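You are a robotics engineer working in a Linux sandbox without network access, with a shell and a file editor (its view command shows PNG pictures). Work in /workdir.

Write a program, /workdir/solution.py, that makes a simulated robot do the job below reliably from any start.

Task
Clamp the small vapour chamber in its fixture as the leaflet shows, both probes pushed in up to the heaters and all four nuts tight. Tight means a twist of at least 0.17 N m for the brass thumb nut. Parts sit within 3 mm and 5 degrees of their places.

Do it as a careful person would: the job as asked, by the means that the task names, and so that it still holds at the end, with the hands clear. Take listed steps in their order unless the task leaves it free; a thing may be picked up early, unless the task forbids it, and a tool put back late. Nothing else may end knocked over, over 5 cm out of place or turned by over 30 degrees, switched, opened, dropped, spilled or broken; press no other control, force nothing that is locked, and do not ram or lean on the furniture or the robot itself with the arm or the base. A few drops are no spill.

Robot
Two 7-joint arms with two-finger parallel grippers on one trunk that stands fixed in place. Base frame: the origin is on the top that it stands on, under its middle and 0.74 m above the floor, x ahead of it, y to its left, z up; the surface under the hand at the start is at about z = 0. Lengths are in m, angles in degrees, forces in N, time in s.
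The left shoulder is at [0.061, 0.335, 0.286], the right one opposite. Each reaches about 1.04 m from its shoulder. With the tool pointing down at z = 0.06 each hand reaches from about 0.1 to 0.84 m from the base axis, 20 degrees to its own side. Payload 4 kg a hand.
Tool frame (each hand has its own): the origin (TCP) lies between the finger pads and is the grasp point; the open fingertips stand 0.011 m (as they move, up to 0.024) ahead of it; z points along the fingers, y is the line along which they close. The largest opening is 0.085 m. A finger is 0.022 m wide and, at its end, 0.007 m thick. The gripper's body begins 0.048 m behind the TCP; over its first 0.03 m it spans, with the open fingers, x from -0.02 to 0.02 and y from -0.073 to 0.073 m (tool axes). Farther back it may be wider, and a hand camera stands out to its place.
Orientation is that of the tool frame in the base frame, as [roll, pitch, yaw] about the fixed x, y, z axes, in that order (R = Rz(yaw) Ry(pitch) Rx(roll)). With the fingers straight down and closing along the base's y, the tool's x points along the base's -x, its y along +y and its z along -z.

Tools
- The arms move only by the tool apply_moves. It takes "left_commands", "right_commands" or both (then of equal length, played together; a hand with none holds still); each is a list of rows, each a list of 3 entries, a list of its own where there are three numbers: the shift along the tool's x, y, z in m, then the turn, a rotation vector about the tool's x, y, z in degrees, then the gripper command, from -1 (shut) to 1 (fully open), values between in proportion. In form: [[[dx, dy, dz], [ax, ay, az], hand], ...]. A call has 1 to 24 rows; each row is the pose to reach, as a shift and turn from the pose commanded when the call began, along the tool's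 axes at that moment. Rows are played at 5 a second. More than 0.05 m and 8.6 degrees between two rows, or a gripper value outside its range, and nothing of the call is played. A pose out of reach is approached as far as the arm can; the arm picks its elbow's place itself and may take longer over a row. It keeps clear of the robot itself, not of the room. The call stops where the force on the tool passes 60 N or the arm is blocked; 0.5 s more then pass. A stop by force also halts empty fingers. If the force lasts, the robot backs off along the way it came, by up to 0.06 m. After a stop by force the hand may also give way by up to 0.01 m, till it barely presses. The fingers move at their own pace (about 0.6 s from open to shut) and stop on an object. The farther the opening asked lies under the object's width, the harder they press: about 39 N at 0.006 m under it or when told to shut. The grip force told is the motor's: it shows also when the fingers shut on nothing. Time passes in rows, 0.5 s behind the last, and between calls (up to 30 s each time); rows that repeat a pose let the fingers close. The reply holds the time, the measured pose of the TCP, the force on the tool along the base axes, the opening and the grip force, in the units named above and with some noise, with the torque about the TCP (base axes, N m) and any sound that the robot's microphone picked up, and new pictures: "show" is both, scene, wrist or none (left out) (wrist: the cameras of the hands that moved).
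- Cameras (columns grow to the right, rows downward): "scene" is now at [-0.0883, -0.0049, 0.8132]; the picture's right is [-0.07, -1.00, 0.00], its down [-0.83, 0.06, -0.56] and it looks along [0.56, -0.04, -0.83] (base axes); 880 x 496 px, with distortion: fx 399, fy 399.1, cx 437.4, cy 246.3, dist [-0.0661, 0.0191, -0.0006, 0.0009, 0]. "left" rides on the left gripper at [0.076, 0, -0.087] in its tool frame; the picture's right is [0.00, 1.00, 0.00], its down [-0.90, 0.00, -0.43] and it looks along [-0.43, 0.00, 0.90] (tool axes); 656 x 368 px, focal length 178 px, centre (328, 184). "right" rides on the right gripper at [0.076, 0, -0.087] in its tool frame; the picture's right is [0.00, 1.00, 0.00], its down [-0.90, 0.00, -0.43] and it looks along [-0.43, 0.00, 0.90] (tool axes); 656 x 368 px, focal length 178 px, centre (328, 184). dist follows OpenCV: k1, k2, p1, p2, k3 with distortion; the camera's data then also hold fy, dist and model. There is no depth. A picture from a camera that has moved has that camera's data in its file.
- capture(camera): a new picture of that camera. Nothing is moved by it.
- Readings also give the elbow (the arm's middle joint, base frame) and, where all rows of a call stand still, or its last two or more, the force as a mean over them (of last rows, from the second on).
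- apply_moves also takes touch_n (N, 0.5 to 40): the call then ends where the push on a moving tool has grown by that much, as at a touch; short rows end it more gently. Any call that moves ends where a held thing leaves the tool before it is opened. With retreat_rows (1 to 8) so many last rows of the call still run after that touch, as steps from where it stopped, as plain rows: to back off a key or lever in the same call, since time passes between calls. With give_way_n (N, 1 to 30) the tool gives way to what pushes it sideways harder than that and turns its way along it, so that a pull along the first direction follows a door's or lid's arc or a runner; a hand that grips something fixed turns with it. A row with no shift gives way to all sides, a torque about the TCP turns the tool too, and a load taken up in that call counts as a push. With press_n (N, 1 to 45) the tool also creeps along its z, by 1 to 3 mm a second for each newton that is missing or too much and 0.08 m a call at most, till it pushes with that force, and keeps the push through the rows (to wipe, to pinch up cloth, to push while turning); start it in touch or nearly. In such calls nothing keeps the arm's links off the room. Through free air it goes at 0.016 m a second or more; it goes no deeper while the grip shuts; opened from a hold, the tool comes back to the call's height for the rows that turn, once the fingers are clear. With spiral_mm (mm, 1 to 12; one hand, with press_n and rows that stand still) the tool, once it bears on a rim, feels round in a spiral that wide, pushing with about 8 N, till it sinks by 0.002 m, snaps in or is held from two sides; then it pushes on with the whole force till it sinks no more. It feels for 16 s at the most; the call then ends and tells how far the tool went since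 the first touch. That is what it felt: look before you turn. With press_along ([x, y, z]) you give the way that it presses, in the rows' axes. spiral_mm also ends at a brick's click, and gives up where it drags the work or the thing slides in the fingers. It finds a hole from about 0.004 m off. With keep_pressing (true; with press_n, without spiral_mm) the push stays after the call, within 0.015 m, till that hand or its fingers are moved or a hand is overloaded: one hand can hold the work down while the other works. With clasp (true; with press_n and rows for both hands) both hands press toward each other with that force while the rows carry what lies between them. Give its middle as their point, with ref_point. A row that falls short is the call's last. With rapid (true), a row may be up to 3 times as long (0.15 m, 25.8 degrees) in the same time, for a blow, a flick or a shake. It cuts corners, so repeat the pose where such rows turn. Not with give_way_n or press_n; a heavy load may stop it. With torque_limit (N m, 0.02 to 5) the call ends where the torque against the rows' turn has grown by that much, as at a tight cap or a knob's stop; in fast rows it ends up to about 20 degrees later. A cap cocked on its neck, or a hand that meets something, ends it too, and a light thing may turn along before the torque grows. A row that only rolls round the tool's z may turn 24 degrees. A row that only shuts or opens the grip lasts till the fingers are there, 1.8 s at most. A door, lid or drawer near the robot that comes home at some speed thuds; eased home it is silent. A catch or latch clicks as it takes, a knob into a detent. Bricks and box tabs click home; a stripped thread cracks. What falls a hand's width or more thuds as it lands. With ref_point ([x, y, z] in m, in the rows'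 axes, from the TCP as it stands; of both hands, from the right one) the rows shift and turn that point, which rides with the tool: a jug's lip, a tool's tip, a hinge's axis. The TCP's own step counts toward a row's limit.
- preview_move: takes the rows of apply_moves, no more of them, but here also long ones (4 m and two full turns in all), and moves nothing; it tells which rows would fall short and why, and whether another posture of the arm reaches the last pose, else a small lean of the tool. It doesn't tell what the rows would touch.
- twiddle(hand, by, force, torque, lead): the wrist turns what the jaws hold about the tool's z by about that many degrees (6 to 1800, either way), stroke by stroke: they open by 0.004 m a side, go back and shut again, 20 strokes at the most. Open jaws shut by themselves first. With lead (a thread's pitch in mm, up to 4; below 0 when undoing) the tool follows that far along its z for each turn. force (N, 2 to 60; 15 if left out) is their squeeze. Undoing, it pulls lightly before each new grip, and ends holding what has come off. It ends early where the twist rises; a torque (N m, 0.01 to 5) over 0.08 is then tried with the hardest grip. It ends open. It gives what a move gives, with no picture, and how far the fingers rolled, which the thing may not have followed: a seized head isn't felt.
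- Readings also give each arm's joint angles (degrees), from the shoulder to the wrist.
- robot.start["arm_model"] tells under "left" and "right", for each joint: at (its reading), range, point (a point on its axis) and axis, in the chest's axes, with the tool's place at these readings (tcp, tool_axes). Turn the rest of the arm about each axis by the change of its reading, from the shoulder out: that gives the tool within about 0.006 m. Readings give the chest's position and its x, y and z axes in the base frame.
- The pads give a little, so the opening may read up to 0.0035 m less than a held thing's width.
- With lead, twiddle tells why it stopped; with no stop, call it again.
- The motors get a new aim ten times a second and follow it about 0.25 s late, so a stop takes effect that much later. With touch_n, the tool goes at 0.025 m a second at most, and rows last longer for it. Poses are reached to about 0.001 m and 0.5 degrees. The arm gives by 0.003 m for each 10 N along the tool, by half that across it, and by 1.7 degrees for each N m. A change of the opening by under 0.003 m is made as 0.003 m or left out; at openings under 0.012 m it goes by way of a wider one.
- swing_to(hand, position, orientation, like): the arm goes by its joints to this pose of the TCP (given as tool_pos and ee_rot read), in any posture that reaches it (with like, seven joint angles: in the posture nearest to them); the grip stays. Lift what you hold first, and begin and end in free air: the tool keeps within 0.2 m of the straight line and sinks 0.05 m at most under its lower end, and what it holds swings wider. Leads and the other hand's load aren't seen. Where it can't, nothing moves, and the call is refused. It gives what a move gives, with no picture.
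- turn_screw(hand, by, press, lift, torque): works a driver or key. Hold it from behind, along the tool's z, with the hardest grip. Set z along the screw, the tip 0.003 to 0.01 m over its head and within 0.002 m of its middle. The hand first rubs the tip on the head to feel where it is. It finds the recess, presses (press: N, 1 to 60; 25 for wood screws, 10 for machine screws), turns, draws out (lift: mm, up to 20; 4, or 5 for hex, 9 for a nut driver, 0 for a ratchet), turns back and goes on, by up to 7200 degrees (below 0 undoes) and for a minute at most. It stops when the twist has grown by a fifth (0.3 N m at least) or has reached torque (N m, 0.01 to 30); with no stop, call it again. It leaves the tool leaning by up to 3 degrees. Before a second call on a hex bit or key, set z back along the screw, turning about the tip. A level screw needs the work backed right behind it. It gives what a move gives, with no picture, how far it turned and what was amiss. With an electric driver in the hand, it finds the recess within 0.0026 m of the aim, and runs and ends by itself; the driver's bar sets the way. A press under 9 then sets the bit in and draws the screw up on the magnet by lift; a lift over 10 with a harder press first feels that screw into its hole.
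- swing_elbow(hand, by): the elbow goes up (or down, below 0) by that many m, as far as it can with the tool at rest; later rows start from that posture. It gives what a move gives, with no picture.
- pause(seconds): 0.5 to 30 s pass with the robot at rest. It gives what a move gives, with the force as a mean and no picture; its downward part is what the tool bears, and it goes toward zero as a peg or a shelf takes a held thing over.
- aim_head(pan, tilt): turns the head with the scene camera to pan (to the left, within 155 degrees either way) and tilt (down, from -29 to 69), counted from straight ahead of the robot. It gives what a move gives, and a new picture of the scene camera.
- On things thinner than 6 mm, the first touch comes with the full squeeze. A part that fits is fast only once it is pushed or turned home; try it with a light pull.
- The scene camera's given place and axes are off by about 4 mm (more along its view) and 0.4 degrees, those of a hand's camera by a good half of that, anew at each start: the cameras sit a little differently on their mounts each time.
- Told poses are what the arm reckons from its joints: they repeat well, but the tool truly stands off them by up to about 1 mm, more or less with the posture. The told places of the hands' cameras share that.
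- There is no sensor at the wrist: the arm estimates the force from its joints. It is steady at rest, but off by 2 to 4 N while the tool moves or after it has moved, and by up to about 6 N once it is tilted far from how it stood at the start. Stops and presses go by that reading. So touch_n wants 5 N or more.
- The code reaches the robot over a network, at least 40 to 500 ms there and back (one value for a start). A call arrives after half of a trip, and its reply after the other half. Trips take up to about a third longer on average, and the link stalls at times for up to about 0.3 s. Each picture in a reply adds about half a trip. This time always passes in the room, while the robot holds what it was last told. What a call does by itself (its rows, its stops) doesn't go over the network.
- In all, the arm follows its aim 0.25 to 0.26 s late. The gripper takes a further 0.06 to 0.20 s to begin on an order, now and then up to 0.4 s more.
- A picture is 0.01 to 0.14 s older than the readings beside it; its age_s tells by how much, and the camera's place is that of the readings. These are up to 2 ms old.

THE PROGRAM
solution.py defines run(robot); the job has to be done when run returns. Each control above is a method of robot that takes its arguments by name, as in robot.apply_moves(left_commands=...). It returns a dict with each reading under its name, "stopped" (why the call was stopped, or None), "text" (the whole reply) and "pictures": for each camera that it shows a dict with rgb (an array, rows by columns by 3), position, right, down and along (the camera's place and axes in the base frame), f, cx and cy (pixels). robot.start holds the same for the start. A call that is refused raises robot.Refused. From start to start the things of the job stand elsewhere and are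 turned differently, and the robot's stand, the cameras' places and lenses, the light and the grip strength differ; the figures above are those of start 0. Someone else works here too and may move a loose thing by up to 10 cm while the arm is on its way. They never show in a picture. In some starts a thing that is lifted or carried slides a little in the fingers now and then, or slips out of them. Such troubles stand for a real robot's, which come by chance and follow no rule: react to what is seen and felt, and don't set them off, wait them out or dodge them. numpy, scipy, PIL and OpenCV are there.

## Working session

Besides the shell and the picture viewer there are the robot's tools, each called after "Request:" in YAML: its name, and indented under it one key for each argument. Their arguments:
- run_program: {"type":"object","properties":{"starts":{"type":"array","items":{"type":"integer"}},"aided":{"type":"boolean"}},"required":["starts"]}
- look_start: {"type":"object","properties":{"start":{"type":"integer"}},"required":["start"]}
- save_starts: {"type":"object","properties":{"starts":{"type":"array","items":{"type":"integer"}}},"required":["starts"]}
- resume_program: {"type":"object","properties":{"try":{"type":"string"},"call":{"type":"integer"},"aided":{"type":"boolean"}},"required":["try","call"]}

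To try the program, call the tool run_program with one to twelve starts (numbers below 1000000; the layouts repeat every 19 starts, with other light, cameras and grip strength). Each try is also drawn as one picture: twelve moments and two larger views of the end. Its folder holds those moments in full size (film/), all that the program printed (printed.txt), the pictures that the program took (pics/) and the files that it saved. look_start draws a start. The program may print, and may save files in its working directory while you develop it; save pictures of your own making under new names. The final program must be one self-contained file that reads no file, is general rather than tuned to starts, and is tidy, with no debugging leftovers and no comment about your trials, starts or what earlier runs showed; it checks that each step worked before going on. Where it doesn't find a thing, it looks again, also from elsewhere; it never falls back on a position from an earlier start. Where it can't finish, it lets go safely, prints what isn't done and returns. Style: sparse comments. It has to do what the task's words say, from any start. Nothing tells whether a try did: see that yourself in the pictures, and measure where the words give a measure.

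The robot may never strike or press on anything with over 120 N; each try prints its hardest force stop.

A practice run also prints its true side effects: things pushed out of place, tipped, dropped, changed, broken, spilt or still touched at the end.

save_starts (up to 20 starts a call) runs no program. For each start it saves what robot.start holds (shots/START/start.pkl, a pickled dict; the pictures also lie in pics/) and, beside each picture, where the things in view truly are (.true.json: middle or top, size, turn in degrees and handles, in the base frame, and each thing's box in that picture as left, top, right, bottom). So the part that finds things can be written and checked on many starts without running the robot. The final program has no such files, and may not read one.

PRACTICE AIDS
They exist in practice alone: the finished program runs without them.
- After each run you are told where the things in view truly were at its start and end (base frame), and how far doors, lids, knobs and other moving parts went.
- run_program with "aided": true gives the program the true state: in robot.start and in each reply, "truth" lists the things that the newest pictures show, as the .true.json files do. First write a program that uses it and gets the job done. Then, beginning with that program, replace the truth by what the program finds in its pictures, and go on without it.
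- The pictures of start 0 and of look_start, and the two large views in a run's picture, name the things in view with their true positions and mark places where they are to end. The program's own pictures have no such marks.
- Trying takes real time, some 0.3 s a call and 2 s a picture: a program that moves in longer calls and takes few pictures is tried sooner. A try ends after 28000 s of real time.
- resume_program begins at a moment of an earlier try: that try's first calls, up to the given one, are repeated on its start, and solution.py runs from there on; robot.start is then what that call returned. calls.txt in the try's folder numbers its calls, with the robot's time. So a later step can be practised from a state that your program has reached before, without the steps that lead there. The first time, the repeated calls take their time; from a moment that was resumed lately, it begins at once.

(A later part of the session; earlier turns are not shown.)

View /workdir/tmp/a.png

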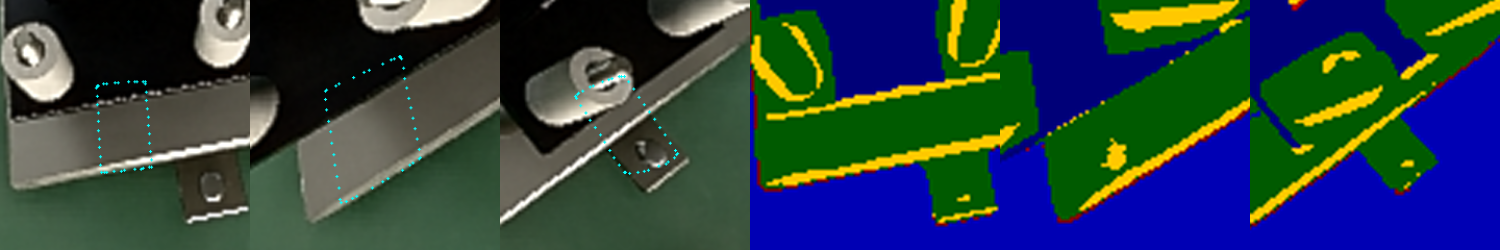

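```bash
cd /workdir; wc -l src/*.py; ls runs | tail -20
```

```text
   279 src/a_geometry.py
   461 src/b_vision.py
   175 src/b_wstudy.py
   212 src/c_motion.py
   171 src/d_plan.py
   161 src/e_bench.py
   540 src/f_job.py
  1999 total
018_start7
019_start0
019_start1
019_start12
019_start14
019_start15
019_start16
019_start17
019_start18
019_start3
019_start4
019_start8
019_start9
020_start8
021_start11
021_start13
021_start2
021_start6
021_start7
021_start8
```

```bash
cd /workdir; cat src/f_job.py
```

```text
# ---------------------------------------------------------------- the job

TWISTS = (0.3, 0.3, 0.26, 0.23, 0.2, 0.18)
PATIENCE = 36
DETOUR = 10
STUDY_SIGHTS = ((-0.25, 0), (0.1, 0.65), (-0.3, -0.7))


class Plan:
    """An arm takes a part from pick to place: the seat of the step, or without a step a spot on the mat."""

    def __init__(self, cost, arm, part, grasp, pick, place, step=None):
        self.cost, self.arm, self.part, self.grasp = cost, arm, part, grasp
        self.pick, self.place, self.step = pick, place, step
        self.held = inv(grasp.offset)
        self.entered, self.route, self.short = False, [], 0.0


class Job:
    def __init__(self, robot):
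        self.robot = robot
        self.arms = [Arm(robot, side) for side in ("left", "right")]
        self.active, self.bench = None, None
        self.fixtures = {}
        self.disturbed = False

    # ------------------------------------------------------------ getting about

    def room(self, arm, without=None):
        other = self.arms[arm is self.arms[0]]
        pose = other.home if other is self.active else other.aim
        boxes = np.r_[pose @ hand(WIDEST), other.limbs(pose), other.column]
        return np.r_[boxes, self.bench.room(without)] if self.bench else boxes

    def route(self, arm, start, goal, opening, load, without=None):
        """A way that is free and that the robot's own preview passes."""
        found = routes(arm, start, goal, opening, load, self.room(arm, without))
        return next((poses for poses in itertools.islice(found, 5) if arm.reaches(poses)), None)

    def go(self, arm, goal, route=None):
        """Takes an arm through free air to a pose. The other arm goes home first."""
        if self.active not in (arm, None):
            self.park()
        self.active = arm
        if arm in self.fixtures:
            self.bench.fixture = self.fixtures[arm]
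        route = route or self.route(arm, arm.aim, goal, round(arm.holding or arm.opening), arm.load)
        if route is None and not arm.holding and self.straighten(arm):
            route = self.route(arm, arm.aim, goal, round(arm.opening), NO_BOXES)
        arrived = route is not None and arm.play(route)
        arm.check_load()
        if not arrived:
            arm.shunned.append(goal)
            raise Trouble(f"the {arm.side} arm " + ("was stopped on its way" if route else "finds no way"))
        if norm((arm.aim - arm.pose)[:3, 3]) > 1.5:
            arm.settle(goal, 1)

    def straighten(self, arm):
        """Rises above everything and swings home into a plain posture."""
        outward = arm.aim[:2, 3] - arm.shoulder[:2]
        above = tool(*(arm.shoulder[:2] + 460 * outward / norm(outward)), SAFE_HEIGHT, yaw_of(arm.aim))
        for high in (arm.home, above, at_height(arm.aim, SAFE_HEIGHT)):
            route = self.route(arm, arm.aim, high, round(arm.opening), NO_BOXES)
            if route and arm.play(route):
                arm.swing(arm.home)
                return True
        return False

    def park(self):
        arm = self.active
        if arm:
            self.go(arm, arm.home)
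            if arm.joints[1] < 0 or max(abs(arm.joints[2]), abs(arm.joints[4])) > 60:
                arm.swing(arm.home)
        self.active = None

    # ------------------------------------------------------------ looking

    def scene(self, pan=None, tilt=None):
        self.park()
        reply = self.robot.capture(camera="scene") if pan is None else self.robot.aim_head(pan=pan, tilt=tilt)
        return View(reply["pictures"]["scene"], np.concatenate([arm.pose @ hand(WIDEST) for arm in self.arms]))

    def look_at(self, arm, spot, height, sight=STUDY_SIGHTS[0], unlike=()):
        """A picture of a spot from so high above it, with the hand turned otherwise than in the given views."""
        poses = [pose for pose in vantages(arm, spot, height, sight, self.room(arm))
                 if all(abs(wrap(yaw_of(pose) - yaw_of(view.tool))) > 75 for view in unlike)]
        arm.opening = WIDEST
        for pose in poses[:9:3]:
            with contextlib.suppress(Trouble):
                self.go(arm, pose)
                return arm.look()
        raise Trouble(f"the {arm.side} hand cannot look there")

    def views_of(self, spot, height, sights):
        """Pictures of a spot along these lines of sight, by whichever hand gets there."""
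        for arm in sorted(self.arms, key=lambda a: abs(norm((a.shoulder - spot)[:2]) - 480) - 120 * (a is self.active)):
            views = []
            for sight in sights:
                with contextlib.suppress(Trouble):
                    views.append(self.look_at(arm, spot, height, sight))
            if len(views) >= min(2, len(sights)):
                return views
        return []

    def survey(self):
        for arm in self.arms:
            arm.move(at_height(arm.aim, SAFE_HEIGHT))
        for arm in self.arms:
            self.go(arm, arm.home)
        for aim in ((), (0, 60), (-35, 55), (35, 55), (0, 42)):
            scene = self.scene(*aim)
            poses, sure = find_fixture(scene)
            if sure > 0.45:
                break
        else:
            raise Trouble("the fixture is not to be seen")
        leaflets = [find_leaflet(scene, pose) for pose in poses]
        front = int(leaflets[1][1] > leaflets[0][1])
        self.bench = Bench(poses[front], leaflets[front][0], [(0, 0)] + [arm.shoulder[:2] for arm in self.arms])
        self.bench.note(scene)
        for arm in self.arms:
            self.gauge(arm)

    def gauge(self, arm):
        """Measures the fixture with this arm's own camera, from three sides."""
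        pose, views = self.bench.fixture, []
        for height in (300, 220, 220):
            views.append(self.look_at(arm, apply(pose, -23 * X), height, unlike=views))
            if len(views) == 1:
                guesses = [pose @ frame(yaw=a) for a in (-3, -1.5, 0, 1.5, 3)]
                pose = fit(PLATE, best_match(PLATE, guesses, lattice(30, 2), views[0]), views)
        pose = fit(PLATE, pose, views, (3, 3, 1, 0, 0, 2), reach=2)
        if min(support(PLATE, pose, view) for view in views) < 0.45:
            raise Trouble("the fixture cannot be measured")
        self.bench.fixture = self.fixtures[arm] = pose
        self.bench.leaflet = fit(LEAFLET, self.bench.leaflet, views, (10, 10, 0, 0, 0, 2), reach=6)
        for view in views:
            self.bench.note(view)

    def glance(self, spot, height=260):
        for view in self.views_of(spot * (1, 1, 0), height, STUDY_SIGHTS[:1]):
            self.bench.note(view)

    def locate(self, kind, spot):
        """Studies from several sides where a part lies near a spot, and how."""
        bench, best, views = self.bench, Part(kind, frame(), 0.25), []
        for _ in range(2):
            fresh = self.views_of(np.r_[spot[:2], 40 * bench.on_fixture(spot, 40)], 170 + norm(SHAPES[kind].half), STUDY_SIGHTS)
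            views += fresh
            part = bench.study(kind, spot, fresh) if fresh else None
            if part is None or part.score < 0.15:
                break
            best = part if part.score > best.score - 0.1 * best.studied else best
            if norm((part.spot - spot)[:2]) < 70:
                break
            spot = part.spot
        if best.studied:
            bench.add(best)
            if best.score > 0.45:
                bench.duds = [(other, where) for other, where in bench.duds if norm(where - best.spot) > 30]
            for step in bench.open_steps(kind):
                out = bench.standing_out(best, step)
                if out is not None and out < 1.3 and best.score > 0.4 and not step.thread:
                    bench.forget(best)
                    bench.done.append(step)
        for view in views:
            bench.note(view)

    def follow(self, clue):
        """Looks closely at what may be a part, and takes it for none if it still does not show as one."""
        bench = self.bench
        for look, *where in ((self.glance, clue.spot, 200), (self.locate, clue.kind, clue.spot)):
            look(*where)
            merits = [p.merit for p in bench.candidates(clue.kind) if p.overlaps(clue)]
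            if not merits or max(merits) > 0.15:
                return
        bench.duds += [(clue.kind, clue.spot)] * 2

    def search(self, kind, last=None):
        """The loose parts of a kind; looks further and further afield till one is known."""
        bench, wanted = self.bench, len(self.bench.open_steps(kind))
        looks = [(self.glance, last, 280)] if last is not None else []
        looks += [(lambda *aim: bench.note(self.scene(*aim)), *aim) for aim in ((0, 60), (-35, 62), (35, 62), (0, 45))]
        spots = [apply(bench.fixture, (x, y, 0)) for y in (330, -330, 0) for x in (-200, 100)]
        spots = [spot for spot in spots if bench.open_mat(spot)]
        looks += [(self.glance, spot) for spot in spots]
        looks += [(self.locate, kind, spot) for spot in [apply(bench.fixture, -23 * X)] + spots]
        for look, *where in looks + [(lambda: None,)]:
            for clue in bench.candidates(kind)[:4]:
                if clue in bench.loose and -0.35 < bench.trust(clue) <= bench.trust(bench.candidates(kind)[0]) < 0.15:
                    self.follow(clue)
            parts = [p for p in bench.candidates(kind) if bench.trust(p) >= 0.15]
            if parts or len(bench.open_steps(kind)) < wanted:
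                return parts[:len(bench.open_steps(kind))]
            look(*where)
        bench.duds = []
        raise Trouble(f"no {kind} is to be found")

    def audit(self):
        """Looks whether what a knock could unseat is still in its seat, and if not, where it has gone."""
        bench = self.bench
        views = self.views_of(apply(bench.fixture, (-23, 0, 40)), 200, STUDY_SIGHTS) if bench.exposed() else []
        for step in [step for step in bench.exposed() if bench.sits(step, views) is False]:
            print(f"The {step.name} is not seen in its seat.")
            bench.done.remove(step)
            self.locate(step.kind, bench.seat(step)[:3, 3])
        self.disturbed = False

    # ------------------------------------------------------------ planning

    def plan(self, part, step):
        """The best way to seat a part, or else to set it down where it can be taken anew."""
        plan = None
        for other in self.bench.open_steps(step.kind):
            if (out := self.bench.standing_out(part, other)) is not None:
                plan = self.plan_on(part, other, out)
        if plan is None and part.kind == step.kind and part.upright and part.on_mat:
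            plan = self.plan_direct(part, step, fine_grasps(part.kind), part)
        if plan and plan.cost < DETOUR + 6:
            return plan
        relay = self.plan_relay(part)
        return relay if plan is None or relay and relay.cost + DETOUR / 2 < plan.cost else plan

    def plan_direct(self, part, step, grasps, without):
        plans = []
        for arm, grasp in itertools.product(self.arms, grasps):
            room = self.room(arm, without)
            picks = options(arm, part.kind, part.pose, grasp, grasp.opening, room)
            puts = options(arm, part.kind, self.bench.seat(step), grasp, grasp.release, room) if picks else []
            for (a, pick), (b, place) in itertools.product(picks, puts):
                spin = abs(arm.roll(pick @ grasp.offset) - arm.roll(place @ grasp.offset))
                plans.append(Plan(a + b + spin / 200 + (arm is not self.active), arm, part, grasp, pick, place, step))
        return min(plans, key=lambda p: p.cost, default=None)

    def plan_on(self, part, step, out):
        """A way to take hold of a part that has entered its seat, to bring it home."""
        shift = out * self.bench.way(step)
        plans = [Plan(cost + (arm is not self.active), arm, part, grasp, pick, moved(pick, -shift), step)
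                 for arm, grasp in itertools.product(self.arms, fine_grasps(part.kind))
                 for cost, pick in options(arm, part.kind, moved(self.bench.seat(step), shift), grasp, grasp.release, self.room(arm, part))]
        for plan in plans:
            plan.entered = True
        return min(plans, key=lambda p: p.cost, default=None)

    def places(self, part, stance):
        """Poses on the mat for a part in that stance; upright ones are such that it can be fitted from there."""
        step = self.bench.open_steps(part.kind)[0]
        upright = stance[2, 2] > 0.99
        for spot in itertools.islice(self.bench.free_spots(part), 0, None, 4):
            for yaw in range(0, SYMMETRY[part.kind] or 1 if upright else 360, 45):
                place = frame(*spot, yaw) @ frame(z=rest_height(part.kind, stance)) @ stance
                if self.bench.has_room(part, place) and (
                        not upright or self.plan_direct(Part(part.kind, place), step, fine_grasps(part.kind)[:2], part)):
                    yield place

    def plan_relay(self, part):
        """A way to move a part to a better spot: upright if that can be done in one go, or else nearer to that."""
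        kind, best = part.kind, None
        halfway = [frame(roll=90)] if kind in ("heater", "sleeve", "nut") else [frame(pitch=a) for a in (60, -60) if part.pose[2, 2] < 0]
        for stance in [np.eye(4)] + halfway:
            places = list(itertools.islice(self.places(part, stance), 16))
            ways = [(grasp.cost + (lean + slant(twins(kind, stance) @ grasp.offset).min()) / 8, grasp, pick)
                    for grasp in rough_grasps(kind)
                    for pick, lean in zip(twins(kind, part.pose), slant(twins(kind, part.pose) @ grasp.offset))]
            rooms = {arm: self.room(arm, part) for arm in self.arms}
            for least, grasp, pick in sorted((w for w in ways if w[0] < np.inf), key=lambda w: w[0]):
                if best and best.cost < least + 8:
                    break
                for arm, room in rooms.items():
                    cost = grasp.cost + strain(arm, pick @ grasp.offset, grasp.opening, room) + (arm is not self.active)
                    if cost < (best.cost - 2 if best else np.inf):
                        put, place = self.best_place(arm, part, pick, grasp, places)
                        if cost + put < (best.cost if best else np.inf):
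                            best = Plan(cost + put, arm, part, grasp, pick, place)
            if best:
                return best
        return None

    def best_place(self, arm, part, pick, grasp, places):
        room, roll, found = self.room(arm, part), arm.roll(pick @ grasp.offset), []
        for n, place in enumerate(places):
            found += [(cost + n / 8 + abs(arm.roll(twin @ grasp.offset) - roll) / 100, twin)
                      for cost, twin in options(arm, part.kind, place, grasp, grasp.opening, room)]
            if len(found) > 6:
                break
        return min(found, key=lambda f: f[0], default=(np.inf, None))

    def hover(self, plan):
        """Where the tool pauses before the part goes into its place."""
        before = self.bench.way(plan.step) * (plan.step.depth + 10) if plan.step else LIFT * Z
        return moved(plan.place @ inv(plan.held), before)

    # ------------------------------------------------------------ handling

    def approach(self, step):
        """Brings a hand over the next part to be moved, till a close look agrees with the plan."""
        bench, last = self.bench, None
        for _ in range(10):
            parts = bench.strays()[:1] or self.search(step.kind, last)
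            if step in bench.done or not parts:
                return None
            parts.sort(key=lambda p: norm(p.spot - (bench.seat(step)[:3, 3] if last is None else last)) - 300 * bench.trust(p))
            sure = [part for part in parts if part.studied or part.upright and part.on_mat]
            plan = next(filter(None, (self.plan(part, step) for part in sure)), None)
            part = plan.part if plan else parts[0]
            last = part.spot
            if plan:
                arm, before = plan.arm, bench.fixture
                arm.opening = min(WIDEST, max(55, plan.grasp.width + 30))
                self.go(arm, backed(plan.pick @ plan.grasp.offset, STAND_OFF))
                if plan.step:
                    plan.place = bench.fixture @ inv(before) @ plan.place
                view = arm.look()
                seen = [p for p in bench.note(view) if p.kind == part.kind and p.overlaps(part) and p.sure]
                if part.studied and bench.on_fixture(part.spot, 25) and not part.gone(view):
                    seen = [part]
                if seen and self.agrees(plan, seen[0], view):
                    return plan
                if seen or part.gone(view):
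                    continue
            bench.duds += [(part.kind, part.spot)] * (part in sure)
            bench.forget(part)
            self.locate(part.kind, part.spot)
        raise Trouble(f"no {step.kind} can be taken")

    def agrees(self, plan, part, view):
        """Whether the plan suits a part as it is seen now; if so, the plan is brought up to date."""
        arm, kind, grasp = plan.arm, part.kind, plan.grasp
        self.bench.add(part)
        pose = part.pose
        if part.on_mat:
            pose = at_height(pose, self.bench.fixture[2, 3] + rest_height(kind, pose))
            pose = fit(part.shape, pose, [view], steady(kind, pose), 1.5)
        if plan.entered:
            out = self.bench.standing_out(part, plan.step)
            pose = pose if out is None else moved(plan.place, out * self.bench.way(plan.step))
        pick = nearest_twin(kind, pose, plan.pick)
        if distance(pick, plan.pick) > 8 or norm(turn_between(pick, plan.pick)) > 12:
            return False
        plan.part, plan.pick = part, pick
        goal = pick @ grasp.offset
        if strain(arm, goal, grasp.release if plan.entered else grasp.opening, self.room(arm, part)) == np.inf:
            return False
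        if not plan.entered:
            plan.route = self.route(arm, moved(goal, LIFT * Z), self.hover(plan), grasp.width, plan.held @ part.shape.boxes, part)
        if plan.route is None or not arm.reaches([goal, plan.place @ grasp.offset][:1 + plan.entered]):
            arm.shunned += [goal, plan.place @ grasp.offset]
            return False
        return True

    def take(self, plan):
        arm, grasp, kind = plan.arm, plan.grasp, plan.part.kind
        goal = plan.pick @ grasp.offset
        self.bench.forget(plan.part)
        arm.opening = grasp.release if plan.entered else grasp.opening
        arm.move(backed(goal, STAND_OFF - 8), 8)
        arm.feel(goal, 12)
        if norm((arm.pose - goal)[:3, 3]) > 3:
            arm.shunned.append(goal)
            raise Trouble(f"the fingers met something above the {kind}")
        arm.settle(goal, 0.7)
        plan.held[[0, 2], 3] = (inv(arm.pose) @ plan.pick)[[0, 2], 3]
        arm.grip(0)
        if not -3.5 < arm.width - grasp.width < 2 and (plan.step or abs(arm.width - grasp.width) > 6):
            arm.shunned.append(goal)
            raise Trouble(f"the fingers closed to {arm.width:.0f} mm on the {kind}")
        arm.load, arm.holding = plan.held @ plan.part.shape.boxes, arm.width
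        self.check_hold(plan)

    def carry(self, plan):
        """Lifts the held part gently, so as not to force one that is caught, and takes it over its place."""
        arm, start = plan.arm, plan.arm.aim
        rising = list(itertools.takewhile(lambda pose: distance(pose, start) < 0.1, plan.route[:-1]))
        free = arm.move(rising[-1] if rising else moved(start, LIFT * Z), 5, touch_n=20)
        arm.check_load()
        if not free:
            arm.drop_load()
            arm.shunned.append(start)
            raise Trouble(f"the {plan.part.kind} is caught")
        self.go(arm, self.hover(plan), plan.route[len(rising):-1] + [self.hover(plan)])

    def check_hold(self, plan):
        """Looks how the part sits between the fingers."""
        view, shape = plan.arm.look(), plan.part.shape
        plan.arm.check_load()
        seen = inv(view.tool) @ fit(shape, view.tool @ plan.held, [view], (3, 1, 0, 0, 0, 0), 2, view.tool[:3, :3])
        plan.held[0, 3] += 0.4 * (seen - plan.held)[0, 3]

    def push(self, plan, aside=(0, 0, 0)):
        """Feels the held part home, and tells whether it has entered its seat."""
        arm, way = plan.arm, self.bench.way(plan.step)
        goal = moved(plan.place @ inv(plan.held), plan.step.thread * way + aside)
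        if (arm.pose - goal)[:3, 3] @ way > -1:
            arm.feel(moved(goal, -3 * way), 8, 3.8)
        arm.check_load()
        plan.short = (arm.pose - goal)[:3, 3] @ way
        return plan.short < (1.5 if plan.step.thread else min(6, plan.step.depth / 2))

    def insert(self, plan):
        """Puts the held part into its seat; where it does not enter, a little to one side or the other."""
        arm, step = plan.arm, plan.step
        way = self.bench.way(step)
        if plan.entered and self.push(plan):
            return
        across = self.bench.fixture[:3, 1] if step.kind == "probe" else np.cross(plan.place[:3, :3] @ plan.held[1, :3], way)
        for a, b in ((0, 0), (1.2, 0), (-1.2, 0), (0, 1), (0, -1)):
            if a or b or plan.entered:
                arm.feel(moved(arm.aim, way * ((self.hover(plan) - arm.aim)[:3, 3] @ way)), 20)
            self.check_hold(plan)
            aside = a * across + b * np.cross(way, across)
            arm.settle(moved(plan.place @ inv(plan.held), way * (step.depth + 1.5) + aside))
            if self.push(plan, aside):
                return
        arm.feel(moved(arm.aim, way * ((self.hover(plan) - arm.aim)[:3, 3] @ way)), 20)
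        arm.shunned.append(plan.place @ plan.grasp.offset)
        raise Trouble(f"the {step.name} does not go in")

    def screw(self, plan):
        """Runs a nut down its stud till it is tight. Where the fingers slip before the full twist, a lesser one must show."""
        arm = plan.arm
        arm.drop_load()
        thread = (arm.pose @ plan.held - plan.place)[2, 3]
        turns = [(900, TWISTS[0])] * round(thread / 2) + [(360, twist) for twist in TWISTS]
        if not any(arm.twiddle(by, twist) for by, twist in turns):
            raise Trouble(f"the {plan.step.name} does not get tight")

    def set_down(self, plan):
        arm = plan.arm
        arm.feel(moved(plan.place @ inv(plan.held), -6 * Z), 7)
        arm.check_load()
        self.let_go(arm, max(plan.grasp.opening, arm.width + 10))
        if plan.part.studied:
            self.locate(plan.part.kind, plan.place[:3, 3])
        else:
            self.bench.add(Part(plan.part.kind, plan.place, 0.6))

    def let_go(self, arm, opening):
        arm.drop_load()
        arm.grip(min(WIDEST, opening))
        arm.feel(backed(arm.aim, 12), 20)
        arm.move(backed(arm.aim, STAND_OFF - 12), 12)

    def put_aside(self, plan):
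        """Sets the held part down on the mat, or failing that on what is under it."""
        arm, part = plan.arm, Part(plan.part.kind, plan.arm.pose @ plan.held, studied=True)
        stance = np.eye(4) if plan.step else frame(yaw=-yaw_of(plan.place)) @ moved(plan.place, -plan.place[:3, 3])
        places = list(itertools.islice(self.places(part, stance), 16))
        plan.part, plan.step = part, None
        for _ in range(3):
            plan.place = self.best_place(arm, part, part.pose, plan.grasp, places)[1]
            with contextlib.suppress(Trouble):
                if arm.holding and plan.place is not None:
                    self.go(arm, self.hover(plan))
                    return self.set_down(plan)
        if arm.holding:
            arm.feel(moved(arm.aim, -part.spot[2] * Z), 7)
        self.release(plan)

    def release(self, plan):
        """Gets the hand clear of a part that it has lost or missed, and finds the part again."""
        arm = plan.arm
        spot = (arm.pose @ plan.held)[:3, 3]
        self.disturbed |= self.bench.on_fixture(spot, 40)
        self.let_go(arm, max(arm.opening, arm.width + 5))
        self.locate(plan.part.kind, spot)

    def do(self, step):
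        """Moves one part: into its seat, or to where it can be taken better."""
        plan = self.approach(step)
        if plan is None:
            return
        arm, step = plan.arm, plan.step
        self.disturbed |= self.bench.on_fixture(plan.part.spot, 15) and not plan.entered
        try:
            self.take(plan)
            if not plan.entered:
                self.carry(plan)
            if not step:
                return self.set_down(plan)
            self.insert(plan)
            if step.thread:
                self.screw(plan)
        except Trouble as trouble:
            print(f"Trying again: {trouble}.")
            self.disturbed |= self.bench.on_fixture(arm.pose[:3, 3])
            return self.put_aside(plan) if arm.holding else self.release(plan)
        self.let_go(arm, max(plan.grasp.release, arm.opening))
        if (step.thread or abs(plan.short) < 1.5) and self.bench.sits(step, [arm.look()]):
            self.bench.done.append(step)
        else:
            self.locate(step.kind, plan.place[:3, 3])

    def build(self):
        """Works through the open steps in their order, as long as there is headway."""
        bench, tries = self.bench, collections.Counter()
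        while steps := bench.open_steps():
            tries[steps[0]] += 1
            if tries[steps[0]] > PATIENCE:
                raise Trouble(f"the {steps[0].name} does not get into its seat")
            try:
                if self.disturbed and not bench.strays():
                    self.audit()
                else:
                    self.do(steps[0])
            except Trouble as trouble:
                print(f"Trying again: {trouble}.")
                tries[steps[0]] += PATIENCE // 4
            if steps[0] in bench.done:
                bench.duds = []
                for arm in self.arms:
                    arm.shunned = []

    def retighten(self):
        """Goes round the nuts twice more, since each one that is drawn down may ease the others."""
        for step in [step for step in STEPS if step.thread] * 2:
            self.bench.done.remove(step)
            self.bench.add(Part(step.kind, self.bench.seat(step), 0.5, studied=True))
            self.build()

    def work(self):
        self.survey()
        self.build()
        self.retighten()
        self.audit()
        self.build()


def run(robot):
    job = Job(robot)
    try:
        job.work()
        print("The stack is built and clamped.")
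    except Trouble as trouble:
        steps = job.bench.open_steps() if job.bench else STEPS
        print(f"Not finished, since {trouble}. Not done: {', '.join(step.name for step in steps)}.")
    with contextlib.suppress(Trouble):
        job.park()
```

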